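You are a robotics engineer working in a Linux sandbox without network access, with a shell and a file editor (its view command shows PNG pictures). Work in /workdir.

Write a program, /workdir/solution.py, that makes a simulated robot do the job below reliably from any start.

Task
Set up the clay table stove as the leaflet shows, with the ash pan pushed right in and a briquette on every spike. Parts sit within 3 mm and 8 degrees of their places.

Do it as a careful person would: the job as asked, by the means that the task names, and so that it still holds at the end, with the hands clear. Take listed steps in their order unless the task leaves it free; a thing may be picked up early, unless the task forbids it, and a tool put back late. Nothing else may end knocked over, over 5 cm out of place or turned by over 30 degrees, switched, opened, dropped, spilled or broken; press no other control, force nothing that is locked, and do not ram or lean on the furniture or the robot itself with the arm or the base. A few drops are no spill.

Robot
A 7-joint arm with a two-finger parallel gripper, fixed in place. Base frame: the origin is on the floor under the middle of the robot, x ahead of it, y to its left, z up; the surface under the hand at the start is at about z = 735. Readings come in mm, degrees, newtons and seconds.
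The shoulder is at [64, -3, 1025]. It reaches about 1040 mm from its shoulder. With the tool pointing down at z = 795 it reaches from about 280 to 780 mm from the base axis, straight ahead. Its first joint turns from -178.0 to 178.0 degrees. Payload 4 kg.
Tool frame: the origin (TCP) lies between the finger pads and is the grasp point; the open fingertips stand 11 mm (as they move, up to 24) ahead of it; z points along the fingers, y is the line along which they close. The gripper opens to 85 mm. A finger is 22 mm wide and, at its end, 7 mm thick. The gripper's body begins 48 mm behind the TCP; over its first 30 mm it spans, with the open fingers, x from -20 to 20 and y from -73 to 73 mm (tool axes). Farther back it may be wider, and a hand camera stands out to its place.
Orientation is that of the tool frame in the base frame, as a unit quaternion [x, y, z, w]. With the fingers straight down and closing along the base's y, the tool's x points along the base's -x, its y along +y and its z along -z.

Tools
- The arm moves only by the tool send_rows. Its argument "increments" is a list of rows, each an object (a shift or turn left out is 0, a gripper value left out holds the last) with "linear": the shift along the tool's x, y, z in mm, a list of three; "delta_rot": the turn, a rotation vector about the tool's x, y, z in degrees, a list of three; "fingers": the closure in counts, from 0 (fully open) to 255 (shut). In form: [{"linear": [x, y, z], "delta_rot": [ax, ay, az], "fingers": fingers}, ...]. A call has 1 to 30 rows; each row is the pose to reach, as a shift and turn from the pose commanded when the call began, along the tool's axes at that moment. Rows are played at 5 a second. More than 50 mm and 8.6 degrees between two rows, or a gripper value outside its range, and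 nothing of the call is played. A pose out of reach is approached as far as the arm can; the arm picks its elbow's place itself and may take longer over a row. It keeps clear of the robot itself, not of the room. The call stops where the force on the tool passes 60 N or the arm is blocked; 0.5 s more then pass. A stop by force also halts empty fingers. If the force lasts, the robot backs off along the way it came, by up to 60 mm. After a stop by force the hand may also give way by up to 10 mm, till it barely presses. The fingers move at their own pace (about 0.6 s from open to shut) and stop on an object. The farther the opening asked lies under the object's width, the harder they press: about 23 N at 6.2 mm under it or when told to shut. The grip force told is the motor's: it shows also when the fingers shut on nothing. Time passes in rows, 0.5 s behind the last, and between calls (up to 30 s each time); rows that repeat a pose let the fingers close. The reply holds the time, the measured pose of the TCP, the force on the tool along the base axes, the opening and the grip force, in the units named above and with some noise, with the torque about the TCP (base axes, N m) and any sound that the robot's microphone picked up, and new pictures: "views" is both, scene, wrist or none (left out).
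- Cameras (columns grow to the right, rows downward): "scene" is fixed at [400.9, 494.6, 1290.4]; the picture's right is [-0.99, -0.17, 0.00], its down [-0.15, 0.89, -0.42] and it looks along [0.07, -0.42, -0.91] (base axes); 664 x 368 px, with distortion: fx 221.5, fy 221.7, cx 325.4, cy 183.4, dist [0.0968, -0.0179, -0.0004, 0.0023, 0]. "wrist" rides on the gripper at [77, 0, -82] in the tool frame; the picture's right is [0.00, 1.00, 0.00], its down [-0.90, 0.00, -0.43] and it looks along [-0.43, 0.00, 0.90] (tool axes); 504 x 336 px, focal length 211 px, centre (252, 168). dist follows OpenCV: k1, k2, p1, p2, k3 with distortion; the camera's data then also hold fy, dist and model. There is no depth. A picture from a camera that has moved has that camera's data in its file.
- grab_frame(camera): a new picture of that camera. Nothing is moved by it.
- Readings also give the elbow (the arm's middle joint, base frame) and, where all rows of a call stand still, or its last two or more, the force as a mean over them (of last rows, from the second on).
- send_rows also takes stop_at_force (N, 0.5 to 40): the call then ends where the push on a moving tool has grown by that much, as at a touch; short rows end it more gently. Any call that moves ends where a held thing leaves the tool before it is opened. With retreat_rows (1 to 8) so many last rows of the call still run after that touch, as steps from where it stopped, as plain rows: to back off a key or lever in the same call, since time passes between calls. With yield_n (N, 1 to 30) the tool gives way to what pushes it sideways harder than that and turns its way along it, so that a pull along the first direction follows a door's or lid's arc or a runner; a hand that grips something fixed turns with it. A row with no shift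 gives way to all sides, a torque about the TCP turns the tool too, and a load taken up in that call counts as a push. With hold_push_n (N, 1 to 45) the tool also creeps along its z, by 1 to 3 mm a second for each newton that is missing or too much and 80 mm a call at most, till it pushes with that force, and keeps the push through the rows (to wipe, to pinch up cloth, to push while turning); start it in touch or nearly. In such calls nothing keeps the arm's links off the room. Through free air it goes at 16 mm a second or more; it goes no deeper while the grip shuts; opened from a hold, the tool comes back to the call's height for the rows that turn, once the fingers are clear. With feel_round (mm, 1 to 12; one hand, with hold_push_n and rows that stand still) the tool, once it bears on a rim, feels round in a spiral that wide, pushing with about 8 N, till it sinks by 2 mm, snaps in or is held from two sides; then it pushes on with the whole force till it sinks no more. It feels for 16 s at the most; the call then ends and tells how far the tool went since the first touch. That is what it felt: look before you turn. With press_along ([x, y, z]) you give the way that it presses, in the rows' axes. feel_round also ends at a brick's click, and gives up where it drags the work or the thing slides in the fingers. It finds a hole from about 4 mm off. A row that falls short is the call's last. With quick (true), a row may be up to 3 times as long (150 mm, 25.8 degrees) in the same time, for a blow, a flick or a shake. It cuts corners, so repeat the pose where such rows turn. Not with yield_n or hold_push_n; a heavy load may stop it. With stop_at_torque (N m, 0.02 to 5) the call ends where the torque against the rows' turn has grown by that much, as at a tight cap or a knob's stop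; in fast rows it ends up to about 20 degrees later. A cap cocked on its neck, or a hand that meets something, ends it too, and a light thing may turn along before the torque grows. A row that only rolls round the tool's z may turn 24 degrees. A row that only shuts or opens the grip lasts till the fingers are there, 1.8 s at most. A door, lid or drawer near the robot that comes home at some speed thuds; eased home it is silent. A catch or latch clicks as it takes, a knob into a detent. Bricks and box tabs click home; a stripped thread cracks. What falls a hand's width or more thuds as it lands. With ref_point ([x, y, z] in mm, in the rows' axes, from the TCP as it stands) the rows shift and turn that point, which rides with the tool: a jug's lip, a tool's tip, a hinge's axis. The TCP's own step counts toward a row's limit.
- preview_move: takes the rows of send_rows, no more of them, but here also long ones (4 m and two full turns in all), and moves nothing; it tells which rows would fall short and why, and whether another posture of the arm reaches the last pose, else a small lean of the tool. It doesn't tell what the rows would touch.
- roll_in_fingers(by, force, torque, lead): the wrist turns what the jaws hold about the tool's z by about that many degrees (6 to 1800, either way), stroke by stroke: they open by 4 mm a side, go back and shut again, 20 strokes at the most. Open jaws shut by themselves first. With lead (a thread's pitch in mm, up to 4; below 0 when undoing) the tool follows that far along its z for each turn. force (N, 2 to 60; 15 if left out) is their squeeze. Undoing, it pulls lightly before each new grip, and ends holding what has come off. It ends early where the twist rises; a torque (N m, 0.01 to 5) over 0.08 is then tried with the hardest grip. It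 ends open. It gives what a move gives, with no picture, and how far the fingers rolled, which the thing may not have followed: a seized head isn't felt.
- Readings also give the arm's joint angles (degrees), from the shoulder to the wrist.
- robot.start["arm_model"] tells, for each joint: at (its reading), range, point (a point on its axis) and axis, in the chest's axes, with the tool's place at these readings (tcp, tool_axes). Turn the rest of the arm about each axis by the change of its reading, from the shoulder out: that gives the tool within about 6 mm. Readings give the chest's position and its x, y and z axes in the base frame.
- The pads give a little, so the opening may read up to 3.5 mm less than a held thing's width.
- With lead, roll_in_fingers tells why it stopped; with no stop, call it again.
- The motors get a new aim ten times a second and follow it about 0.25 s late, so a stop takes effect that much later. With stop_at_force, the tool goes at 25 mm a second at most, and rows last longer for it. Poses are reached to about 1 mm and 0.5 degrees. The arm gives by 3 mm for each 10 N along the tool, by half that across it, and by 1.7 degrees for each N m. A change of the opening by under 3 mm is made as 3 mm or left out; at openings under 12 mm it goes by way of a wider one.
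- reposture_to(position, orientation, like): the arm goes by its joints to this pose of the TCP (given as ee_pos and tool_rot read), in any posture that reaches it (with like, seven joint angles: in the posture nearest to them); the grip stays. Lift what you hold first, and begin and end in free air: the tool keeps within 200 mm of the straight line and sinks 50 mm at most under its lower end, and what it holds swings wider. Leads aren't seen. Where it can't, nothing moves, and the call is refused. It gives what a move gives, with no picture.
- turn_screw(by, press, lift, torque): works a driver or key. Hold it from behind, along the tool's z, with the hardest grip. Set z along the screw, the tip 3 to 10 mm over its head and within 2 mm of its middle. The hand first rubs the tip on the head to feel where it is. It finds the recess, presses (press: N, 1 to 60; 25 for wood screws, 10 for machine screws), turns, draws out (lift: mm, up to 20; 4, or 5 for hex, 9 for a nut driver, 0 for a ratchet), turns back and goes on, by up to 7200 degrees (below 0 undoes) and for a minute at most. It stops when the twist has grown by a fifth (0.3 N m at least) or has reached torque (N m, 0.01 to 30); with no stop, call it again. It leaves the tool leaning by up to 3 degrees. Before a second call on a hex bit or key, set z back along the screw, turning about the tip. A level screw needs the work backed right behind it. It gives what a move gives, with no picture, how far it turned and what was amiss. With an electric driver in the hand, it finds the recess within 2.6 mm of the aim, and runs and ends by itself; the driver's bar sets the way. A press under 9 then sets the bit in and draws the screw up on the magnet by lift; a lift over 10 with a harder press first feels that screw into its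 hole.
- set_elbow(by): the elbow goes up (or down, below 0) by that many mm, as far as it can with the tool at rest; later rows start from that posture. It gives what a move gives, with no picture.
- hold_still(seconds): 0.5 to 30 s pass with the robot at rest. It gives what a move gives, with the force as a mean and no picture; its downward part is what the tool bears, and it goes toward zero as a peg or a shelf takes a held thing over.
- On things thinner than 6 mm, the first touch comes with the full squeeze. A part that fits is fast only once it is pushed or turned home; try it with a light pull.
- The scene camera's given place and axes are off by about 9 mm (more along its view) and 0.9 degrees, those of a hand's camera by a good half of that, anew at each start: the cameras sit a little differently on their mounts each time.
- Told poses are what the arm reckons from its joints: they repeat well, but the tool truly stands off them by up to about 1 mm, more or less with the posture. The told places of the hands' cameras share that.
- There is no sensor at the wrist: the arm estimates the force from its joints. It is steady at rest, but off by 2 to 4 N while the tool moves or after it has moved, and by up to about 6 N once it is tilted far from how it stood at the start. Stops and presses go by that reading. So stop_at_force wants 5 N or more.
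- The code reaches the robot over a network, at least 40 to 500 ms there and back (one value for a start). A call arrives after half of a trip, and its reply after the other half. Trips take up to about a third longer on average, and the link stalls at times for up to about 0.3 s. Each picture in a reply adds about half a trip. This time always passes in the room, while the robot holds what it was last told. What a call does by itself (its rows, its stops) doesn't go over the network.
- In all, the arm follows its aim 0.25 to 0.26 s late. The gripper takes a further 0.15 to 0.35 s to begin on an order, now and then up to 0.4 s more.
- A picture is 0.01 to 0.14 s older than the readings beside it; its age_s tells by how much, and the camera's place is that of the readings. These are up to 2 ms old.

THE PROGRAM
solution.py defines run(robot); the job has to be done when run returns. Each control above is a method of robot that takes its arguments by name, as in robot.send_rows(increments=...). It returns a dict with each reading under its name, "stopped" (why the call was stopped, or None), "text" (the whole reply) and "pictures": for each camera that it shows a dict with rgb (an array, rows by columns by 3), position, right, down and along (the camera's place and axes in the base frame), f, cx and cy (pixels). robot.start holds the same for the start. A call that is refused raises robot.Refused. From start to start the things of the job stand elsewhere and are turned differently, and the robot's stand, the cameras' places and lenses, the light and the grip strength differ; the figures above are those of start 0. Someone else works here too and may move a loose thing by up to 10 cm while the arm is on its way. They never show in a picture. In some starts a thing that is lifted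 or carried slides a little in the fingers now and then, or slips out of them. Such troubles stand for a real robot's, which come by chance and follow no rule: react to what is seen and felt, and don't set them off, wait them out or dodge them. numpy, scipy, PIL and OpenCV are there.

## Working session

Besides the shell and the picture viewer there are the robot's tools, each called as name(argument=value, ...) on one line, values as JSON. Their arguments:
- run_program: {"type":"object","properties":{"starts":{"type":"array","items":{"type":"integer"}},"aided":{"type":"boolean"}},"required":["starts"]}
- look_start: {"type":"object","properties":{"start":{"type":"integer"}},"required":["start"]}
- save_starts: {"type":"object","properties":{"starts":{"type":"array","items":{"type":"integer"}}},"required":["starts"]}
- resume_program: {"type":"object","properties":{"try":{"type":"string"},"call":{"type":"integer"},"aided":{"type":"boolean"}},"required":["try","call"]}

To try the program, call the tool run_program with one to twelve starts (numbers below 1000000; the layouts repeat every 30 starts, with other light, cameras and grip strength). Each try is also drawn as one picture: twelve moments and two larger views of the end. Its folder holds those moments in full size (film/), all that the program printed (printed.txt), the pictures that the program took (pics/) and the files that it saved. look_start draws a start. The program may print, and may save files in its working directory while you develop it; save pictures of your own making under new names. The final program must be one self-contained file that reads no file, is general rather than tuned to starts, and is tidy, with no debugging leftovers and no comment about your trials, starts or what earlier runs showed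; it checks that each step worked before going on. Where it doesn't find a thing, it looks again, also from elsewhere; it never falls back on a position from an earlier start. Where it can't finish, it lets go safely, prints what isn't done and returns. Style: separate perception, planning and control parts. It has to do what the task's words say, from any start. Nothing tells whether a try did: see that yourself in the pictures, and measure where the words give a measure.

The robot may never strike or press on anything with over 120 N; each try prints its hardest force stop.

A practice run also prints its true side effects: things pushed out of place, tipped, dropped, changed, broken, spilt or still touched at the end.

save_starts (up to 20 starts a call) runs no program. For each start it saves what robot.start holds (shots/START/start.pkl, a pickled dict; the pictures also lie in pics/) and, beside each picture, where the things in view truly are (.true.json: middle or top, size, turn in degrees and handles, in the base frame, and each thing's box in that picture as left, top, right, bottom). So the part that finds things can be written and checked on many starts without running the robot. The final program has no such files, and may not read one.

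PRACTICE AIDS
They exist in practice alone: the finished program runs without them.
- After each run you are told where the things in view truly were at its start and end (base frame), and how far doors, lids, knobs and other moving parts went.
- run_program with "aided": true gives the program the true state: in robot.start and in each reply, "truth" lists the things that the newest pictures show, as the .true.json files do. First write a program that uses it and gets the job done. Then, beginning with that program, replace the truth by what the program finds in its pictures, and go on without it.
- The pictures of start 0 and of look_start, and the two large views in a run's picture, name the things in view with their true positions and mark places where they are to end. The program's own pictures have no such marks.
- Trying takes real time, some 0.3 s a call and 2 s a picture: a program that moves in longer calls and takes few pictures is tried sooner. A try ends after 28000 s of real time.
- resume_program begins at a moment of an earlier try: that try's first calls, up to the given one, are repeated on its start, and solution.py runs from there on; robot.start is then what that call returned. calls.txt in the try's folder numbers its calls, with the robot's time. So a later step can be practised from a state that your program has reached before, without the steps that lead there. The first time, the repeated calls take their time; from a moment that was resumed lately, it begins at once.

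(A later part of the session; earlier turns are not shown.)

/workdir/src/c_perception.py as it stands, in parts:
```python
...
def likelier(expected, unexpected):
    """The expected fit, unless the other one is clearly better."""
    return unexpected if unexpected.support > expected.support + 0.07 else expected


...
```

```bash
cd /workdir; cat dev/probe.py dev/lib.py build.sh
```

```text
# ---- development probe ----
import pickle, time as _time
np.set_printoptions(precision=1, suppress=True, linewidth=200)
_LOG = open('log.txt', 'w')
_J = [None]
def _log(*a):
    t = _J[0].arm.reading['t'] if _J[0] else 0
    print(f'[{t:6.1f} c{_N[0]}]', *a, file=_LOG, flush=True)
_N = [0]; _VIEWS = []
_print = print
def print(*a, **k):
    _print(*a, **k)
    if 'file' not in k: _log('!!', *a)
def _wrap(cls, name, after):
    f = getattr(cls, name) if cls else globals()[name]
    def g(*a, **k):
        r = f(*a, **k); after(r, *a, **k); return r
    if cls: setattr(cls, name, g)
    else: globals()[name] = g
def _d(t): return f'{t.shape.name} {t.centre} tilt {tilt(t.pose):.1f} yaw {yaw(t.pose):.1f} sup {t.support:.2f}/{t.shown}'
def _truth(arm, t):
    T = [x for x in arm.reading.get('truth') or [] if t.shape.name in x['name']]
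    if not T: return ''
    x = min(T, key=lambda x: np.linalg.norm(t.centre - x['centre'])); return f" ERR {t.centre - x['centre']} tt {x['tilt']}"
class _Robot:
    def __init__(s, r): s._r = r; s.start = r.start; s.Refused = r.Refused
    def __getattr__(s, n):
        def f(**k):
            _N[0] += 1; r = getattr(s._r, n)(**k)
            extra = [l for l in r['text'].split('\n') if not l.startswith(('t:', 'ee_pos', 'tool_rot', 'contact_force', 'wrist_torque', 'opening', 'finger_force', 'joint angles', 'elbow', 'chest', 'joints allow', 'picture', 'wrist', 'truth', 'mean'))]
            if r['stopped'] or extra: _log('  reply', r['stopped'], r['ee_pos'], r['contact_force'], r['opening'], ' | '.join(extra)[:260])
            return r
        return f
def _looked(v, arm):
    _VIEWS.append(dict(image=arm.reading['pictures']['wrist'], tool=arm.pose, opening=arm.opening, mount=arm.camera.mount, truth=arm.reading.get('truth'), call=_N[0]))
_wrap(Arm, 'look', _looked)
_wrap(Job, '__init__', lambda r, j, robot: _J.__setitem__(0, j))
_wrap(Scene, 'find_loose', lambda r, s, *a: _log('found (v%d)' % (len(_VIEWS) - 1), _d(s.stove), *['\n      ' + _d(t) for t in s.loose]))
_wrap(Scene, 'follow', lambda r, s, t, v: _log('follow v%d' % (len(_VIEWS) - 1), r, _d(rated(t, [v], s.things(t))), _truth(_J[0].arm, t)))
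_wrap(Scene, 'seated', lambda r, s, t, v: _log('seated v%d' % (len(_VIEWS) - 1), _d(r), 'moved', r.centre - t.centre, _truth(_J[0].arm, r)))
_wrap(Scene, 'drift', lambda r, s, v, h: np.linalg.norm(origin(r)) > 1.0 and _log('   drift', origin(r)))
_wrap(Seat, 'is_filled', lambda r, s, t: s.errors(t)[0] < 20 and _log('   errors', s.name, np.array(s.errors(t))))
def _inhand(r, shape, grasp, v, o):
    old = Thing(shape, v.hand.pose @ grasp); R = v.hand.pose[:3, :3]
    _log('in hand v%d' % (len(_VIEWS) - 1), f'{shape.name} sup {r.support:.2f}/{r.shown} slide', R.T @ (r.centre - old.centre), rotation_vector(inverse(v.hand.pose) @ r.pose @ inverse(old.pose) @ v.hand.pose), f'w {_J[0].arm.opening}', _truth(_J[0].arm, r))
_wrap(None, 'find_in_hand', _inhand)
_wrap(Planner, 'transfer', lambda r, *a: _log('plan', r and (r.thing.shape.name, r.thing.centre, round(r.cost, 1), lean_and_side(r.thing.pose @ r.grip.tool), lean_and_side(r.goal @ r.grip.tool)[1], r.grip.opening)))
_f = Job.let_go
def _lg(j):
    _log('let go', j.held.shape.name, Thing(j.held.shape, j.arm.pose @ j.grasp).centre, j.arm.reading['contact_force'], j.arm.reading['joint angles']); return _f(j)
Job.let_go = _lg
_run = run
def run(robot):
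    try: _run(_Robot(robot))
    finally:
        _log('end', _time.process_time()); pickle.dump(_VIEWS, open('views.pkl', 'wb'))
import pickle,glob,time,sys
exec(open('/workdir/src/a_geometry.py').read()+open('/workdir/src/b_models.py').read()+open('/workdir/src/c_perception.py').read())
np.set_printoptions(precision=2,suppress=True,linewidth=200)
def toolpose(r):
    p=shift(*r['ee_pos']);p[:3,:3]=Rotation.from_quat(r['tool_rot']).as_matrix();return p
def load(s):
    sh=pickle.load(open(f'/workdir/runs/015_start{s}/shots.pkl','rb'))
    cam=Camera(sh[0]['pic'],toolpose(sh[0]['reading']))
    for x in sh: x['view']=View(x['pic'],toolpose(x['reading']),x['reading']['opening'],cam)
    truth={}
    for x in sh:
        for t in x['truth']: truth[(t['name'],tuple(t['centre']))]=t
    return sh,cam,list(truth.values())
def draw(view,things,k=2,gamma=.8,hand=False):
    im=cv2.resize((255*(view.image/255)**gamma).astype(np.uint8),None,fx=k,fy=k,interpolation=cv2.INTER_CUBIC)[...,::-1].copy()
    P=lambda u:tuple(np.round(((u+.5)*k-.5)*16).astype(int))
    for t in things:
        m=view.match(t,[o for o in things if o is not t],1.5)
        if m is None: continue
        for u,o,d in zip(view.project(m.points),m.offsets,m.distinct):
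            v=d*np.exp(-(o/.8)**2)
            cv2.circle(im,P(u),18,(0,int(255*v),int(255*(1-v))),-1,cv2.LINE_AA,4)
    if hand:
        for s in view.hand.shape.solids:
            h=cv2.convexHull(((view.project(apply(view.hand.pose,s)).clip(-4000,4000)+.5)*k).astype(np.int32));cv2.polylines(im,[h],True,(255,255,0),1)
    return im
def grid(ims,cols,out='/workdir/pics/v.png'):
    ims=list(ims)
    while len(ims)%cols: ims.append(ims[0]*0)
    cv2.imwrite(out,np.vstack([np.hstack(ims[i:i+cols]) for i in range(0,len(ims),cols)]))
CAL0=None
def single(f,cal=True):
    d=pickle.load(open(f'/workdir/runs/{f}.pkl','rb'));tool=toolpose(d['state'])
    cam=Camera(d['pictures']['wrist'],tool)
    if cal:
        m=shift(77,0,-82);m[:3,:3]=Rotation.from_matrix(np.array([[0,1,0],[-.9026,0,-.4305],[-.4305,0,.9026]]).T).as_matrix()
        cam.mount=m@shift(4.34,.97,-4.63)@turn(.04,.52,-.16)
    return View(d['pictures']['wrist'],tool,d['state']['opening'],cam),d.get('truth') or pickle.load(open('/workdir/runs/007_start0/ash_pre.pkl','rb'))['truth']
SH={'ash pan':(ASH_PAN,90),'spiked grate':(GRATE,90),'short charcoal briquette':(BRIQUETTE,30),'pan rest':(REST,0),'domed grill pan':(GRILL_PAN,0),'clay table stove':(STOVE,90)}
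def from_truth(truth):
    out=[]
    for t in truth:
        if t['name'] in SH:
            S,o=SH[t['name']];p=shift(*t['centre'])@turn(z=t['yaw']+o)@shift(*-S.centre)
            if S is STOVE: p=shift(*t['centre'][:2],745)
            out.append(Thing(S,p));out[-1].t=t
    return out
def support(t,v,o): return rated(t,v,o).support
#!/bin/sh
cd /workdir; cat src/a_*.py src/b_*.py src/c_*.py src/d_*.py src/e_*.py $1 > solution.py; python -m py_compile solution.py && wc -l solution.py
```

```bash
cd /workdir; python - <<'E'
import re
p='src/c_perception.py';s=open(p).read()
s=s.replace('''    """The expected fit, unless the other one is clearly better."""
    return unexpected if unexpected.support > expected.support + 0.07 else expected''','''    """The expected fit, unless the other one is clearly better. Few contour points make for a weak case."""
    margin = 0.04 + 0.8 / math.sqrt(max(unexpected.shown, 1))
    return unexpected if unexpected.support > expected.support + margin else expected''')
open(p,'w').write(s)
E
./build.sh dev/probe.py
```

```text
1516 solution.py
```

run_program(starts=[32,31,50,55,89,34], aided=true)

```text
start 32: the program ran to its end; ended at 1067 s after 461 calls; force stops 0; side effects: none; picture: runs/019_start32/film.png
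truly, at the start (base frame, mm): ash pan middle [485.0, 70.0, 757.0], turned 92.0 degrees; spiked grate middle [752.0, 9.0, 776.0], turned -60.0 degrees; short charcoal briquette middle [546.0, -154.0, 771.0], turned -104.0 degrees; short charcoal briquette middle [645.0, -146.0, 771.0], turned -79.0 degrees; short charcoal briquette middle [715.0, -146.0, 771.0], turned -68.0 degrees; short charcoal briquette middle [785.0, -146.0, 771.0], turned -57.0 degrees; short charcoal briquette middle [495.0, 3.0, 752.0], turned 91.0 degrees; short charcoal briquette middle [638.0, -81.0, 771.0], turned -35.0 degrees; pan rest middle [467.0, 451.0, 748.0], turned -53.0 degrees; pan rest middle [558.0, 378.0, 758.0], turned -90.0 degrees; pan rest middle [558.0, 322.0, 758.0], turned -90.0 degrees; domed grill pan middle [713.0, 577.0, 775.0], turned -83.0 degrees
truly, at the end (base frame, mm): ash pan middle [684.0, 243.0, 772.0], turned -90.0 degrees; short charcoal briquette middle [669.0, 244.0, 822.0], turned -90.0 degrees; short charcoal briquette middle [696.0, 197.0, 822.0], turned 30.0 degrees; pan rest middle [722.0, 145.0, 858.0], turned -114.0 degrees; domed grill pan middle [722.0, 245.0, 901.0], turned -90.0 degrees; clay table stove middle [722.0, 244.0, 801.0], turned -90.0 degrees; stove kit board middle [690.0, 244.0, 748.0], turned -90.0 degrees
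grate: a move was stopped (stopped in row 5: the held thing left the tool; the commanded pose is now the measured one)
briquette 2: the briquette sits too badly in the fingers
pan rest 1: things are not where they were around the pan rest
pan rest 2: things are not where they were around the pan rest
pan rest 2: things are not where they were around the pan rest
The stove is set up.

start 31: the program ran to its end; ended at 684 s after 253 calls; force stops 0; side effects: none; picture: runs/019_start31/film.png
truly, at the start (base frame, mm): ash pan middle [590.0, 111.0, 760.0], turned 0.0 degrees; spiked grate middle [752.0, 59.0, 776.0], turned -60.0 degrees; short charcoal briquette middle [575.0, -96.0, 771.0], turned -90.0 degrees; short charcoal briquette middle [645.0, -96.0, 771.0], turned -79.0 degrees; short charcoal briquette middle [715.0, -96.0, 771.0], turned -68.0 degrees; short charcoal briquette middle [785.0, -96.0, 771.0], turned -57.0 degrees; short charcoal briquette middle [480.0, 44.0, 761.0], turned 172.0 degrees; short charcoal briquette middle [638.0, -31.0, 771.0], turned -35.0 degrees; pan rest middle [482.0, 546.0, 748.0], turned -177.0 degrees; pan rest middle [622.0, 440.0, 758.0], turned -61.0 degrees; pan rest middle [558.0, 372.0, 758.0], turned -90.0 degrees; domed grill pan middle [688.0, 599.0, 775.0], turned 0.0 degrees; clay table stove middle [722.0, 294.0, 801.0], turned -90.0 degrees; stove kit board middle [690.0, 294.0, 748.0], turned -90.0 degrees
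truly, at the end (base frame, mm): ash pan middle [684.0, 295.0, 772.0], turned -90.0 degrees; spiked grate middle [723.0, 294.0, 822.0], turned -30.0 degrees; short charcoal briquette middle [575.0, -96.0, 771.0], turned -90.0 degrees; short charcoal briquette middle [713.0, 75.0, 771.0], turned -31.0 degrees; short charcoal briquette middle [751.0, 341.0, 822.0], turned -91.0 degrees; short charcoal briquette middle [776.0, 294.0, 822.0], turned -30.0 degrees; short charcoal briquette middle [480.0, 44.0, 761.0], turned 172.0 degrees; short charcoal briquette middle [638.0, -31.0, 771.0], turned -35.0 degrees; pan rest middle [482.0, 546.0, 748.0], turned -177.0 degrees; pan rest middle [622.0, 440.0, 758.0], turned -60.0 degrees; pan rest middle [558.0, 372.0, 758.0], turned -90.0 degrees; domed grill pan middle [688.0, 599.0, 775.0], turned 0.0 degrees; clay table stove middle [722.0, 294.0, 801.0], turned -90.0 degrees; stove kit board middle [690.0, 294.0, 748.0], turned -90.0 degrees
briquette 2: the briquette could not be lined up
briquette 2: the briquette could not be lined up
briquette 2: a move was stopped (stopped in row 5: the held thing left the tool; the commanded pose is now the measured one)
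briquette 2: the arm fell short of a pose
briquette 2: the arm fell short of a pose
briquette 2: the arm fell short of a pose
Stopped: the briquette 2 could not be put in its place. In place: ash pan, grate, briquette 1. The other parts are not.

start 50: the program ran to its end; ended at 642 s after 269 calls; force stops 0; side effects: none; picture: runs/019_start50/film.png
truly, at the start (base frame, mm): ash pan middle [540.0, 161.0, 760.0], turned 0.0 degrees; spiked grate middle [702.0, 109.0, 776.0], turned -60.0 degrees; short charcoal briquette middle [504.0, -56.0, 771.0], turned -152.0 degrees; short charcoal briquette middle [595.0, -46.0, 771.0], turned -79.0 degrees; short charcoal briquette middle [665.0, -46.0, 771.0], turned -68.0 degrees; short charcoal briquette middle [768.0, -65.0, 771.0], turned 43.0 degrees; short charcoal briquette middle [520.0, 24.0, 771.0], turned -46.0 degrees; short charcoal briquette middle [588.0, 19.0, 771.0], turned -35.0 degrees; pan rest middle [448.0, 588.0, 748.0], turned -124.0 degrees; pan rest middle [508.0, 478.0, 758.0], turned -90.0 degrees; pan rest middle [508.0, 422.0, 758.0], turned -90.0 degrees; domed grill pan middle [638.0, 649.0, 775.0], turned 0.0 degrees
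truly, at the end (base frame, mm): ash pan middle [633.0, 345.0, 772.0], turned -90.0 degrees; spiked grate middle [672.0, 345.0, 822.0], turned -30.0 degrees; short charcoal briquette middle [700.0, 393.0, 822.0], turned -90.0 degrees; short charcoal briquette middle [595.0, -46.0, 771.0], turned -79.0 degrees; short charcoal briquette middle [690.0, 124.0, 771.0], turned -90.0 degrees; short charcoal briquette middle [726.0, 345.0, 822.0], turned 30.0 degrees; short charcoal briquette middle [520.0, 24.0, 771.0], turned -46.0 degrees; short charcoal briquette middle [588.0, 19.0, 771.0], turned -35.0 degrees; pan rest middle [448.0, 588.0, 748.0], turned -124.0 degrees; pan rest middle [508.0, 478.0, 758.0], turned -90.0 degrees; pan rest middle [508.0, 422.0, 758.0], turned -90.0 degrees; domed grill pan middle [638.0, 649.0, 775.0], turned 0.0 degrees; clay table stove middle [672.0, 344.0, 801.0], turned -90.0 degrees; stove kit board middle [640.0, 344.0, 748.0], turned -90.0 degrees
briquette 2: the briquette could not be lined up
briquette 2: the briquette could not be lined up
briquette 2: the arm fell short of a pose
briquette 2: the arm fell short of a pose
briquette 2: the arm fell short of a pose
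briquette 2: the arm fell short of a pose
Stopped: the briquette 2 could not be put in its place. In place: ash pan, grate, briquette 1. The other parts are not.

start 55: the program ran to its end; ended at 1072 s after 507 calls; force stops 0; side effects: none; picture: runs/019_start55/film.png
truly, at the start (base frame, mm): ash pan middle [590.0, 61.0, 760.0], turned 0.0 degrees; spiked grate middle [752.0, 9.0, 776.0], turned -60.0 degrees; short charcoal briquette middle [575.0, -146.0, 771.0], turned -90.0 degrees; short charcoal briquette middle [645.0, -146.0, 771.0], turned -79.0 degrees; short charcoal briquette middle [705.0, -150.0, 771.0], turned -169.0 degrees; short charcoal briquette middle [785.0, -146.0, 771.0], turned -57.0 degrees; short charcoal briquette middle [570.0, -76.0, 771.0], turned -46.0 degrees; short charcoal briquette middle [638.0, -81.0, 771.0], turned -35.0 degrees; pan rest middle [475.0, 477.0, 748.0], turned 46.0 degrees; pan rest middle [539.0, 376.0, 758.0], turned 98.0 degrees; pan rest middle [558.0, 322.0, 758.0], turned -90.0 degrees; domed grill pan middle [688.0, 549.0, 775.0], turned 0.0 degrees; clay table stove middle [722.0, 244.0, 801.0], turned -90.0 degrees; stove kit board middle [690.0, 244.0, 748.0], turned -90.0 degrees
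truly, at the end (base frame, mm): ash pan middle [684.0, 243.0, 772.0], turned -90.0 degrees; pan rest middle [637.0, 294.0, 858.0], turned -90.0 degrees; domed grill pan middle [721.0, 243.0, 901.0], turned -90.0 degrees; clay table stove middle [722.0, 244.0, 801.0], turned -90.0 degrees; stove kit board middle [690.0, 244.0, 748.0], turned -90.0 degrees
briquette 1: things are not where they were around the briquette
pan rest 1: the arm fell short of a pose
pan rest 1: things are not where they were around the pan rest
pan rest 1: things are not where they were around the pan rest
pan rest 1: the pan rest would not go into its place
pan rest 2: things are not where they were around the pan rest
pan rest 3: things are not where they were around the pan rest
The stove is set up.

start 89: the program ran to its end; ended at 1087 s after 445 calls; force stops 0; side effects: none; picture: runs/019_start89/film.png
truly, at the start (base frame, mm): ash pan middle [590.0, -89.0, 760.0], turned 0.0 degrees; spiked grate middle [752.0, -141.0, 776.0], turned -60.0 degrees; short charcoal briquette middle [585.0, -315.0, 771.0], turned -97.0 degrees; short charcoal briquette middle [645.0, -296.0, 771.0], turned -79.0 degrees; short charcoal briquette middle [715.0, -296.0, 771.0], turned -68.0 degrees; short charcoal briquette middle [785.0, -296.0, 771.0], turned -57.0 degrees; short charcoal briquette middle [505.0, -166.0, 761.0], turned 94.0 degrees; short charcoal briquette middle [638.0, -231.0, 771.0], turned -35.0 degrees; pan rest middle [476.0, 306.0, 748.0], turned -158.0 degrees; pan rest middle [643.0, 240.0, 758.0], turned 146.0 degrees; pan rest middle [558.0, 172.0, 758.0], turned -90.0 degrees; domed grill pan middle [688.0, 399.0, 775.0], turned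 0.0 degrees
truly, at the end (base frame, mm): ash pan middle [684.0, 95.0, 772.0], turned -90.0 degrees; domed grill pan middle [721.0, 95.0, 901.0], turned -89.0 degrees; clay table stove middle [722.0, 94.0, 801.0], turned -90.0 degrees; stove kit board middle [690.0, 94.0, 748.0], turned -90.0 degrees
ash pan: a move was stopped (stopped in row 5: the held thing left the tool; the commanded pose is now the measured one)
briquette 6: a move was stopped (stopped in row 7: the held thing left the tool; the commanded pose is now the measured one)
briquette 6: things are not where they were around the briquette
pan rest 1: a move was stopped (stopped in row 5: the held thing left the tool; the commanded pose is now the measured one)
The stove is set up.

start 34: the program ran to its end; ended at 623 s after 264 calls; force stops 0; side effects: none; picture: runs/019_start34/film.png
truly, at the start (base frame, mm): ash pan middle [540.0, 11.0, 760.0], turned 0.0 degrees; spiked grate middle [702.0, -41.0, 776.0], turned -60.0 degrees; short charcoal briquette middle [525.0, -196.0, 771.0], turned -90.0 degrees; short charcoal briquette middle [595.0, -196.0, 771.0], turned -79.0 degrees; short charcoal briquette middle [665.0, -196.0, 771.0], turned -68.0 degrees; short charcoal briquette middle [745.0, -222.0, 771.0], turned -120.0 degrees; short charcoal briquette middle [520.0, -126.0, 771.0], turned -46.0 degrees; short charcoal briquette middle [588.0, -131.0, 771.0], turned -35.0 degrees; pan rest middle [508.0, 384.0, 758.0], turned -90.0 degrees; pan rest middle [442.0, 419.0, 748.0], turned 102.0 degrees; pan rest middle [508.0, 272.0, 758.0], turned -90.0 degrees; domed grill pan middle [638.0, 499.0, 775.0], turned 0.0 degrees
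truly, at the end (base frame, mm): ash pan middle [634.0, 194.0, 772.0], turned -90.0 degrees; spiked grate middle [673.0, 194.0, 822.0], turned -30.0 degrees; short charcoal briquette middle [525.0, -196.0, 771.0], turned -90.0 degrees; short charcoal briquette middle [660.0, -25.0, 771.0], turned -30.0 degrees; short charcoal briquette middle [701.0, 240.0, 822.0], turned 29.0 degrees; short charcoal briquette middle [544.0, -145.0, 771.0], turned -46.0 degrees; short charcoal briquette middle [588.0, -131.0, 771.0], turned -35.0 degrees; pan rest middle [508.0, 384.0, 758.0], turned -90.0 degrees; pan rest middle [442.0, 419.0, 748.0], turned 102.0 degrees; pan rest middle [508.0, 272.0, 758.0], turned -90.0 degrees; domed grill pan middle [638.0, 499.0, 775.0], turned 0.0 degrees; clay table stove middle [672.0, 194.0, 801.0], turned -90.0 degrees; stove kit board middle [640.0, 194.0, 748.0], turned -90.0 degrees
ash pan: things are not where they were around the ash pan
briquette 2: the briquette is not seen in its place
briquette 2: the briquette could not be lined up
briquette 2: the arm fell short of a pose
briquette 2: the arm fell short of a pose
briquette 2: the arm fell short of a pose
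briquette 2: the arm fell short of a pose
briquette 2: the arm fell short of a pose
Stopped: the briquette 2 could not be put in its place. In place: ash pan, grate, briquette 1. The other parts are not.
```

```bash
cd /workdir; grep -n -A75 "errors briquette 1" runs/019_start31/log.txt | cut -c1-260 | tail -75
```

```text
40-[ 282.3 c101] plan ('briquette', array([714.6, -95.8, 771.4]), np.float64(7.7), (array([ -0., -22.,   0.]), 20.499264954710863), 0.007598273976605405, 56.7)
41-[ 289.7 c103] follow v24 True briquette [714.6 -95.9 771.4] tilt 0.0 yaw 21.3 sup 0.89/61  ERR [-0.4  0.1  0.4] tt 0
42-[ 309.1 c112] in hand v25 briquette sup 0.82/45 slide [-0.1  0.  -0.1] [ 0.   0.3 -0.4] w 34.9  ERR [-0.1 -0.2 -0.1] tt 0
43-[ 315.2 c115] in hand v26 briquette sup 0.83/45 slide [ 0.   0.1 -0.1] [ 0.  -0.  -0.2] w 34.9  ERR [-0.9  0.1  0.4] tt 0
44-[ 320.9 c117] let go briquette [748.9 341.  822.6] [-0.5, 0.2, 2.8] [28.8, 60.7, -5.6, 47.2, 19.4, 55.0, -40.5]
45-[ 328.4 c121] seated v27 briquette [746.4 340.4 822.6] tilt 5.9 yaw 0.1 sup 0.93/57 moved [-2.5 -0.6 -0.1]  ERR [-2.6 -0.6  0.6] tt 0
46-[ 328.4 c121]    errors briquette 2 [2.7 5.9]
47-[ 328.4 c121]    errors briquette 2 [2.7 5.9]
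48-[ 328.4 c121]    errors briquette 2 [2.7 5.9]
49-[ 328.4 c121] plan ('briquette', array([644.7, -95.7, 771.4]), np.float64(8.1), (array([  0., -22.,   0.]), -50.16739200373987), 0.007598273976607355, 56.7)
50-[ 335.9 c123] follow v28 True briquette [644.5 -95.4 771.3] tilt 0.0 yaw 10.8 sup 0.91/61  ERR [-0.5  0.6  0.3] tt 0
51-[ 355.0 c132] in hand v29 briquette sup 0.83/46 slide [ 1.   0.1 -0. ] [-0.   0.2 -0.2] w 34.4  ERR [-0.  -0.5  0. ] tt 0
52-[ 356.7 c134]   reply stopped in row 9: the force on the tool changed by as much as was asked; the commanded pose now lies on the row's line, as far along as the tool got [743.7, 339.5, 899.6] [0.3, 0.2, -1.3] 34.4 stopped in row 9: the force on the tool ch
53-[ 362.5 c136] in hand v30 briquette sup 0.80/46 slide [ 0.   0.  -0.1] [-0.1 -0.4 -0. ] w 34.4  ERR [-0.4 -0.1  0.4] tt 1
54-[ 364.5 c138]   reply stopped in row 7: the force on the tool changed by as much as was asked; the commanded pose now lies on the row's line, as far along as the tool got [743.4, 339.8, 899.4] [0.0, 0.9, 1.5] 34.4 stopped in row 7: the force on the tool cha
55-[ 370.0 c140] in hand v31 briquette sup 0.83/47 slide [ 0.1 -0.  -0.2] [-0.1  0.  -0. ] w 34.4  ERR [0.  0.4 0.1] tt 0
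56-[ 371.6 c142]   reply stopped in row 7: the force on the tool changed by as much as was asked; the commanded pose now lies on the row's line, as far along as the tool got [744.4, 339.7, 899.5] [-0.3, -1.0, 1.5] 34.4 stopped in row 7: the force on the tool c
57-[ 377.2 c144] in hand v32 briquette sup 0.75/47 slide [ 0.1  0.  -0.1] [-0.1 -0.  -0. ] w 34.4  ERR [-0.9  0.6  0. ] tt 0
58-[ 377.2 c144] !! briquette 2: the briquette could not be lined up
59-[ 380.3 c146] in hand v33 briquette sup 0.76/47 slide [-0.1 -0.  -0. ] [-0.  -0.1 -0. ] w 34.4  ERR [-0.1  0.4  0.5] tt 0
60-[ 385.4 c148]   reply stopped in row 14: the force on the tool changed by as much as was asked; the commanded pose now lies on the row's line, as far along as the tool got [704.1, 74.1, 800.5] [-2.3, -0.3, 1.7] 34.4 stopped in row 14: the force on the tool 
61-[ 389.1 c148] let go briquette [710.   74.2 775.4] [-2.3, -0.3, 1.7] [3.4, 47.7, -7.4, 88.2, 21.1, 22.9, -25.5]
62-[ 433.0 c164] found (v39) stove [721.6 294.1 801.3] tilt 0.0 yaw 0.0 sup 0.77/1487 
63-      grill pan [687.8 599.3 775.3] tilt 0.0 yaw -0.0 sup 0.69/306 
64-      briquette [712.7  74.9 770.2] tilt 0.9 yaw 59.4 sup 0.91/138 
65-      briquette [575.  -95.8 771.2] tilt 0.0 yaw 0.1 sup 0.84/210 
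66-      briquette [480.   44.  761.1] tilt 0.0 yaw 21.1 sup 0.81/275 
67-      briquette [637.9 -30.6 771.2] tilt 0.0 yaw -4.8 sup 0.79/188 
68-      briquette [828.6 601.1 750. ] tilt 85.4 yaw -1.0 sup 0.69/31 
69-      pan rest [557.7 372.  758.3] tilt 0.0 yaw -0.0 sup 0.78/169 
70-      pan rest [482.2 545.9 748.3] tilt 0.0 yaw -0.0 sup 0.77/111 
71-      pan rest [621.6 440.4 758.3] tilt 0.0 yaw -0.0 sup 0.75/168
72-[ 433.0 c164] plan ('briquette', array([712.7,  74.9, 770.2]), np.float64(7.5), (array([ -0.1, -22.9,   0. ]), -0.5426170316813621), 0.007598273976607355, 56.7)
73-[ 448.2 c167] follow v40 True briquette [711.4  74.4 770.2] tilt 0.9 yaw 59.8 sup 0.86/61  ERR [-0.6  0.4 -0.8] tt 0
74-[ 465.0 c175] in hand v41 briquette sup 0.78/46 slide [-0.   0.2 -0.5] [ 0.1 -0.4 -0.2] w 34.4  ERR [-0.6 -0.2 -0.2] tt 1
75-[ 467.0 c177]   reply stopped in row 8: the force on the tool changed by as much as was asked; the commanded pose now lies on the row's line, as far along as the tool got [744.4, 339.9, 898.9] [-1.0, -2.0, 1.3] 34.4 stopped in row 8: the force on the tool c
76-[ 472.8 c179] in hand v42 briquette sup 0.79/46 slide [ 0.2 -0.1 -0.3] [-0.  -0.1 -0.1] w 34.4  ERR [-1.1 -0.1 -0.1] tt 1
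77-[ 474.8 c181]   reply stopped in row 8: the force on the tool changed by as much as was asked; the commanded pose now lies on the row's line, as far along as the tool got [744.1, 340.5, 899.1] [-0.7, -0.2, -0.4] 34.4 stopped in row 8: the force on the tool 
78-[ 480.3 c183] in hand v43 briquette sup 0.82/46 slide [ 0.2 -0.1 -0.3] [-0.  -0.1 -0. ] w 34.4  ERR [-0.1  0.6  0.3] tt 0
79-[ 481.9 c185]   reply stopped in row 6: the force on the tool changed by as much as was asked; the commanded pose now lies on the row's line, as far along as the tool got [743.8, 339.5, 899.0] [-0.5, 0.0, 0.7] 34.4 stopped in row 6: the force on the tool ch
80-[ 487.2 c187] in hand v44 briquette sup 0.82/46 slide [ 0.1  0.  -0.1] [ 0.   0.2 -0.1] w 34.4  ERR [-0.6  0.5  0.3] tt 0
81-[ 487.2 c187] !! briquette 2: the briquette could not be lined up
82-[ 490.3 c189] in hand v45 briquette sup 0.83/46 slide [ 0.   0.  -0.1] [-0.  -0.1 -0. ] w 34.4  ERR [-0.3 -0.2  0.7] tt 0
83-[ 498.8 c191] let go briquette [709.9  75.  771.3] [-2.3, -1.8, 6.7] [12.4, 47.8, 7.6, 88.3, -6.9, 21.6, -3.1]
84-[ 543.2 c207] found (v51) stove [721.6 294.1 801.3] tilt 0.0 yaw 0.0 sup 0.77/1487 
85-      grill pan [687.8 599.3 775.2] tilt 0.0 yaw 0.1 sup 0.79/313 
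86-      briquette [710.   75.3 771.3] tilt 0.3 yaw 59.4 sup 0.86/137 
87-      briquette [574.6 -96.1 771.2] tilt 0.0 yaw -0.1 sup 0.83/210 
88-      briquette [479.7  44.  761.2] tilt 0.0 yaw 21.4 sup 0.81/275 
89-      briquette [637.6 -30.9 771.3] tilt 0.0 yaw -4.9 sup 0.79/187 
90-      pan rest [622.  440.3 758.3] tilt 0.0 yaw 0.0 sup 0.77/168 
91-      pan rest [558.  372.1 758.2] tilt 0.0 yaw -0.0 sup 0.77/169 
92-      pan rest [481.9 545.6 748.3] tilt 0.0 yaw -0.0 sup 0.77/111
93-[ 568.1 c213] found (v54) stove [721.6 294.1 801.3] tilt 0.0 yaw 0.0 sup 0.77/1487 
94-      grill pan [687.6 599.2 775.2] tilt 0.0 yaw 0.1 sup 0.80/419 
95-      briquette [574.6 -96.1 771.2] tilt 0.0 yaw -0.1 sup 0.83/210 
96-      briquette [479.7  43.9 761.2] tilt 0.0 yaw 21.4 sup 0.80/285 
97-      briquette [709.9  75.2 771.3] tilt 0.3 yaw 59.3 sup 0.80/258 
98-      briquette [637.6 -30.9 771.3] tilt 0.0 yaw -4.9 sup 0.79/187 
99-      pan rest [481.7 545.7 748.5] tilt 0.0 yaw 0.0 sup 0.77/155 
100-      pan rest [621.7 440.  758.3] tilt 0.0 yaw 0.0 sup 0.73/323 
101-      pan rest [557.8 371.9 758.3] tilt 0.0 yaw 0.0 sup 0.71/282
102-[ 608.7 c226] found (v60) stove [721.6 294.1 801.3] tilt 0.0 yaw 0.0 sup 0.77/1487 
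103-      grill pan [687.6 598.9 775.4] tilt 0.0 yaw -0.0 sup 0.74/797 
104-      briquette [574.6 -96.1 771.5] tilt 0.0 yaw -0.7 sup 0.79/436 
105-      briquette [479.7  43.8 761.3] tilt 0.0 yaw 21.3 sup 0.78/482 
106-      briquette [637.6 -31.  771.5] tilt 0.0 yaw -5.1 sup 0.75/508 
107-      briquette [710.2  75.1 771.3] tilt 0.3 yaw 59.6 sup 0.75/483 
108-      pan rest [481.6 545.6 748.5] tilt 0.0 yaw -0.0 sup 0.76/323 
109-      pan rest [621.6 439.8 758.3] tilt 0.0 yaw -0.0 sup 0.73/491 
110-      pan rest [557.7 371.8 758.2] tilt 0.0 yaw -0.0 sup 0.72/448
111-[ 608.7 c226] plan ('briquette', array([710.2,  75.1, 771.3]), np.float64(7.5), (array([ -0. , -22.3,   0. ]), -0.36331110682083356), 0.007598273976607355, 56.7)
112-[ 626.5 c228] follow v61 True briquette [710.1  75.4 771.2] tilt 0.3 yaw 59.2 sup 0.91/61  ERR [0.1 0.4 0.2] tt 0
113-[ 637.9 c235]   reply stopped in row 5: the held thing left the tool; the commanded pose is now the measured one [706.2, 75.7, 827.4] [-2.3, -0.8, -1.5] 23.9 stopped in row 5: the held thing left the tool; the commanded pose is now the measured one
114-[ 639.7 c235] !! briquette 2: a move was stopped (stopped in row 5: the held thing left the tool; the commanded pose is now the measured one)
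```

```bash
cd /workdir; grep -n -A60 "errors briquette 1" runs/019_start34/log.txt | cut -c1-260 | tail -60
```

```text
55-[ 285.2 c118] plan ('briquette', array([ 666.1, -195. ,  770.4]), np.float64(1.8), (array([ 0., -2.,  0.]), -37.3902491702478), 60.05649626117581, 56.7)
56-[ 290.8 c120] follow v31 True briquette [ 665.4 -195.5  770.3] tilt 0.0 yaw 22.0 sup 0.92/61  ERR [ 0.4  0.5 -0.7] tt 0
57-[ 306.8 c129] in hand v32 briquette sup 0.72/47 slide [-0.1  0.2 -0.1] [ 0.  0. -0.] w 34.4  ERR [-0.5  0.9 -0.7] tt 0
58-[ 311.9 c132] in hand v33 briquette sup 0.71/47 slide [-0.1  0.   0.1] [ 0.  -0.1 -0. ] w 34.4  ERR [-0.1  0.5 -0.6] tt 0
59-[ 316.8 c134] let go briquette [700.3 241.1 821.6] [0.0, -2.3, 2.2] [15.4, 62.0, -15.5, 41.7, 13.2, 75.7, 34.1]
60-[ 322.8 c138] seated v34 briquette [701.  241.2 821.7] tilt 0.3 yaw 120.0 sup 0.57/61 moved [0.6 0.  0.1]  ERR [ 1.   1.2 -0.3] tt 0
61-[ 322.8 c138] !! briquette 2: the briquette is not seen in its place
62-[ 352.8 c152] found (v40) stove [672.1 194.8 800.3] tilt 0.0 yaw 0.1 sup 0.80/1558 
63-      grill pan [637.6 499.9 774.1] tilt 0.0 yaw -0.0 sup 0.81/396 
64-      briquette [ 588.4 -130.2  770.2] tilt 0.0 yaw -4.8 sup 0.86/192 
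65-      briquette [ 544.1 -144.4  770.3] tilt 0.0 yaw 43.2 sup 0.78/180 
66-      briquette [ 595.8 -195.2  770.3] tilt 0.0 yaw 9.7 sup 0.76/105 
67-      briquette [ 525.8 -195.2  770.3] tilt 0.0 yaw 1.5 sup 0.75/110 
68-      pan rest [441.6 419.  747.3] tilt 0.0 yaw 0.0 sup 0.78/168 
69-      pan rest [507.7 272.3 757.4] tilt 0.0 yaw 0.0 sup 0.76/211 
70-      pan rest [507.7 384.4 757.3] tilt 0.0 yaw -0.0 sup 0.76/167
71-[ 374.7 c158] found (v43) stove [672.1 194.8 800.3] tilt 0.0 yaw 0.1 sup 0.80/1558 
72-      grill pan [637.6 500.  774.2] tilt 0.0 yaw 0.0 sup 0.81/523 
73-      briquette [ 588.4 -130.2  770.2] tilt 0.0 yaw -4.8 sup 0.86/192 
74-      briquette [ 544.1 -144.4  770.3] tilt 0.0 yaw 43.2 sup 0.78/180 
75-      briquette [ 595.8 -195.2  770.3] tilt 0.0 yaw 9.7 sup 0.76/105 
76-      briquette [ 525.8 -195.2  770.3] tilt 0.0 yaw 1.5 sup 0.75/110 
77-      pan rest [441.6 419.  747.3] tilt 0.0 yaw 0.0 sup 0.78/168 
78-      pan rest [507.7 384.8 757.5] tilt 0.0 yaw -0.0 sup 0.75/239 
79-      pan rest [507.7 272.5 757.4] tilt 0.0 yaw 0.0 sup 0.72/320
80-[ 403.1 c170] found (v49) stove [672.1 194.8 800.3] tilt 0.0 yaw 0.1 sup 0.80/1558 
81-      grill pan [637.5 500.3 774.1] tilt 0.0 yaw -0.1 sup 0.76/956 
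82-      briquette [ 588.6 -130.3  770.1] tilt 0.0 yaw -4.9 sup 0.82/407 
83-      briquette [ 526.  -195.3  770.1] tilt 0.0 yaw 0.8 sup 0.80/319 
84-      briquette [ 596.  -195.3  770.1] tilt 0.0 yaw 10.9 sup 0.79/300 
85-      briquette [ 544.4 -144.5  770.2] tilt 0.0 yaw 44.1 sup 0.78/386 
86-      pan rest [441.8 419.4 747.3] tilt 0.0 yaw 0.0 sup 0.75/304 
87-      pan rest [507.8 272.7 757.5] tilt 0.0 yaw -0.0 sup 0.71/498 
88-      pan rest [507.8 384.8 757.6] tilt 0.0 yaw -0.0 sup 0.71/374
89-[ 403.1 c170] plan ('briquette', array([ 596. , -195.3,  770.1]), np.float64(1.8), (array([-0., -2.,  0.]), -49.05880136128817), 60.05649626117581, 56.7)
90-[ 414.3 c172] follow v50 True briquette [ 595.4 -195.8  770.2] tilt 0.0 yaw 11.6 sup 0.87/61  ERR [ 0.4  0.2 -0.8] tt 0
91-[ 429.0 c179] in hand v51 briquette sup 0.79/47 slide [-0.2  0.2 -0.3] [ 0.  -0.1  0.1] w 34.9  ERR [ 0.   0.6 -0.3] tt 0
92-[ 430.5 c181]   reply stopped in row 8: the force on the tool changed by as much as was asked; the commanded pose now lies on the row's line, as far along as the tool got [699.1, 241.7, 900.1] [0.3, -1.5, 1.6] 34.9 stopped in row 8: the force on the tool ch
93-[ 434.9 c183] in hand v52 briquette sup 0.82/47 slide [ 0.  -0.  -0.1] [ 0.  0. -0.] w 34.9  ERR [-0.4  1.  -0.2] tt 0
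94-[ 436.0 c185]   reply stopped in row 7: the force on the tool changed by as much as was asked; the commanded pose now lies on the row's line, as far along as the tool got [699.4, 241.9, 900.3] [-0.7, -0.4, 1.7] 34.9 stopped in row 7: the force on the tool c
95-[ 440.2 c187] in hand v53 briquette sup 0.77/47 slide [ 0.   0.  -0.1] [-0.  -0.1  0. ] w 34.9  ERR [-0.5  0.9 -0.7] tt 0
96-[ 441.8 c189]   reply stopped in row 7: the force on the tool changed by as much as was asked; the commanded pose now lies on the row's line, as far along as the tool got [699.4, 241.3, 900.2] [0.4, -0.6, 1.8] 34.9 stopped in row 7: the force on the tool ch
97-[ 446.1 c191] in hand v54 briquette sup 0.78/47 slide [ 0.   0.  -0.1] [-0.1 -0.2  0. ] w 34.4  ERR [0.4 0.5 0.1] tt 0
98-[ 446.1 c191] !! briquette 2: the briquette could not be lined up
99-[ 448.2 c193] in hand v55 briquette sup 0.80/47 slide [-0. -0.  0.] [ 0.  -0.   0.1] w 34.4  ERR [ 0.2  0.4 -0.2] tt 0
100-[ 457.1 c195] let go briquette [690.6   4.4 770.6] [-2.1, -1.2, 7.5] [2.8, 55.3, 5.3, 64.8, -5.1, 57.9, 3.0]
101-[ 494.3 c211] found (v61) stove [672.1 194.8 800.3] tilt 0.0 yaw 0.1 sup 0.80/1558 
102-      grill pan [637.1 499.9 774. ] tilt 0.0 yaw 0.1 sup 0.83/396 
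103-      briquette [690.8   4.7 770.2] tilt 0.0 yaw -0.1 sup 0.91/142 
104-      briquette [ 588.9 -130.3  770.2] tilt 0.0 yaw -5.0 sup 0.88/190 
105-      briquette [ 544.6 -144.6  770.3] tilt 0.0 yaw 42.3 sup 0.79/177 
106-      briquette [ 526.  -195.4  770.3] tilt 0.0 yaw 0.5 sup 0.74/113 
107-      pan rest [441.4 419.1 747.3] tilt 0.0 yaw 0.0 sup 0.79/168 
108-      pan rest [507.3 384.3 757.3] tilt 0.0 yaw -0.0 sup 0.76/167 
109-      pan rest [507.8 272.3 757.4] tilt 0.0 yaw 0.0 sup 0.73/209
110-[ 516.0 c217] found (v64) stove [672.1 194.8 800.3] tilt 0.0 yaw 0.1 sup 0.80/1558 
111-      grill pan [637.3 499.9 774. ] tilt 0.0 yaw 0.1 sup 0.80/527 
112-      briquette [ 588.9 -130.3  770.2] tilt 0.0 yaw -5.0 sup 0.88/190 
113-      briquette [690.9   4.7 770.1] tilt 0.0 yaw -0.2 sup 0.85/314 
114-      briquette [ 544.6 -144.6  770.3] tilt 0.0 yaw 42.3 sup 0.79/177 
```

```bash
cd /workdir; for s in 31 34 50 55; do echo == $s; grep -B2 "fell short" runs/019_start$s/log.txt | cut -c1-420 | head -8; done
```

```text
== 31
[ 639.7 c235] !! briquette 2: a move was stopped (stopped in row 5: the held thing left the tool; the commanded pose is now the measured one)
[ 676.1 c248]   reply None [536.0, 402.0, 1006.6] [1.1, 0.3, 1.0] 85.3 out of reach, approached as far as the arm can: row 3 (row 3: joint 1 at its end (1 is at the shoulder); short by 43.0 mm and 0.0 degrees)
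[ 678.4 c248] !! briquette 2: the arm fell short of a pose
[ 679.6 c250]   reply None [536.2, 401.9, 1006.5] [1.2, 0.3, 0.9] 85.3 out of reach, approached as far as the arm can: row 1 (row 1: joint 1 at its end (1 is at the shoulder); short by 12.0 mm and 0.0 degrees)
[ 680.7 c250] !! briquette 2: the arm fell short of a pose
[ 681.9 c252]   reply None [536.2, 401.9, 1006.5] [1.3, 0.3, 1.0] 85.3 out of reach, approached as far as the arm can: row 1 (row 1: joint 1 at its end (1 is at the shoulder); short by 12.0 mm and 0.0 degrees)
[ 683.1 c252] !! briquette 2: the arm fell short of a pose
== 34
[ 560.9 c232] follow v71 True briquette [690.1   4.3 769.9] tilt 0.0 yaw 0.3 sup 0.98/61  ERR [ 0.1  0.3 -1.1] tt 0
[ 568.7 c238]   reply None [696.9, 186.4, 931.1] [-1.3, 0.2, -1.7] 34.9 out of reach, approached as far as the arm can: row 13 (row 13: joint 1 at its end (1 is at the shoulder); short by 3.0 mm and 1.0 degrees)
[ 572.4 c238] !! briquette 2: the arm fell short of a pose
--
[ 582.0 c242] let go briquette [660.3 -24.8 770. ] [0.6, -2.3, 5.1] [145.6, -76.8, 99.1, 74.3, 76.0, 83.6, -38.3]
[ 616.5 c257]   reply None [528.1, 405.6, 1004.7] [2.4, -1.6, -0.6] 85.3 out of reach, approached as far as the arm can: row 3 (row 3: joint 1 at its end (1 is at the shoulder); short by 40.0 mm and 0.0 degrees)
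[ 618.2 c257] !! briquette 2: the arm fell short of a pose
[ 619.0 c259]   reply None [528.1, 405.4, 1004.2] [2.5, -1.6, -0.6] 85.3 out of reach, approached as far as the arm can: row 1 (row 1: joint 1 at its end (1 is at the shoulder); short by 11.0 mm and 0.0 degrees)
== 50
[ 580.8 c237] follow v70 True briquette [690.3 154.3 771.8] tilt 0.1 yaw 0.0 sup 0.94/61  ERR [0.3 0.3 0.8] tt 0
[ 590.9 c245]   reply None [692.5, 256.7, 933.8] [-0.8, -0.7, -1.2] 34.4 out of reach, approached as far as the arm can: row 11 (row 11: joint 1 at its end (1 is at the shoulder); short by 3.0 mm and 1.0 degrees)
[ 594.0 c245] !! briquette 2: the arm fell short of a pose
--
[ 602.5 c249] let go briquette [690.7 124.4 771.4] [-0.5, -1.5, 4.6] [159.7, -74.9, 102.2, 77.3, 82.4, 75.3, -55.9]
[ 636.7 c264]   reply None [527.1, 406.4, 1004.5] [0.2, -1.0, -0.5] 85.3 out of reach, approached as far as the arm can: row 3 (row 3: joint 1 at its end (1 is at the shoulder); short by 38.0 mm and 0.0 degrees)
[ 638.5 c264] !! briquette 2: the arm fell short of a pose
[ 639.3 c266]   reply None [527.0, 406.4, 1004.3] [0.2, -1.1, -0.5] 85.3 out of reach, approached as far as the arm can: row 1 (row 1: joint 1 at its end (1 is at the shoulder); short by 11.0 mm and 0.0 degrees)
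== 55
[ 500.6 c229] in hand v52 pan rest sup 0.79/39 slide [ 3.9 -0.1 -3.4] [ 0.  12.5  0.1] w 23.5  ERR [-0.4  0.1  1. ] tt 12
[ 503.4 c231]   reply None [771.6, 278.9, 905.5] [-0.1, -0.3, -1.0] 23.5 out of reach, approached as far as the arm can: row 5 (row 5: joint 4 at its end (1 is at the shoulder); short by 7.0 mm and 0.0 degrees)
[ 505.1 c231] !! pan rest 1: the arm fell short of a pose
```

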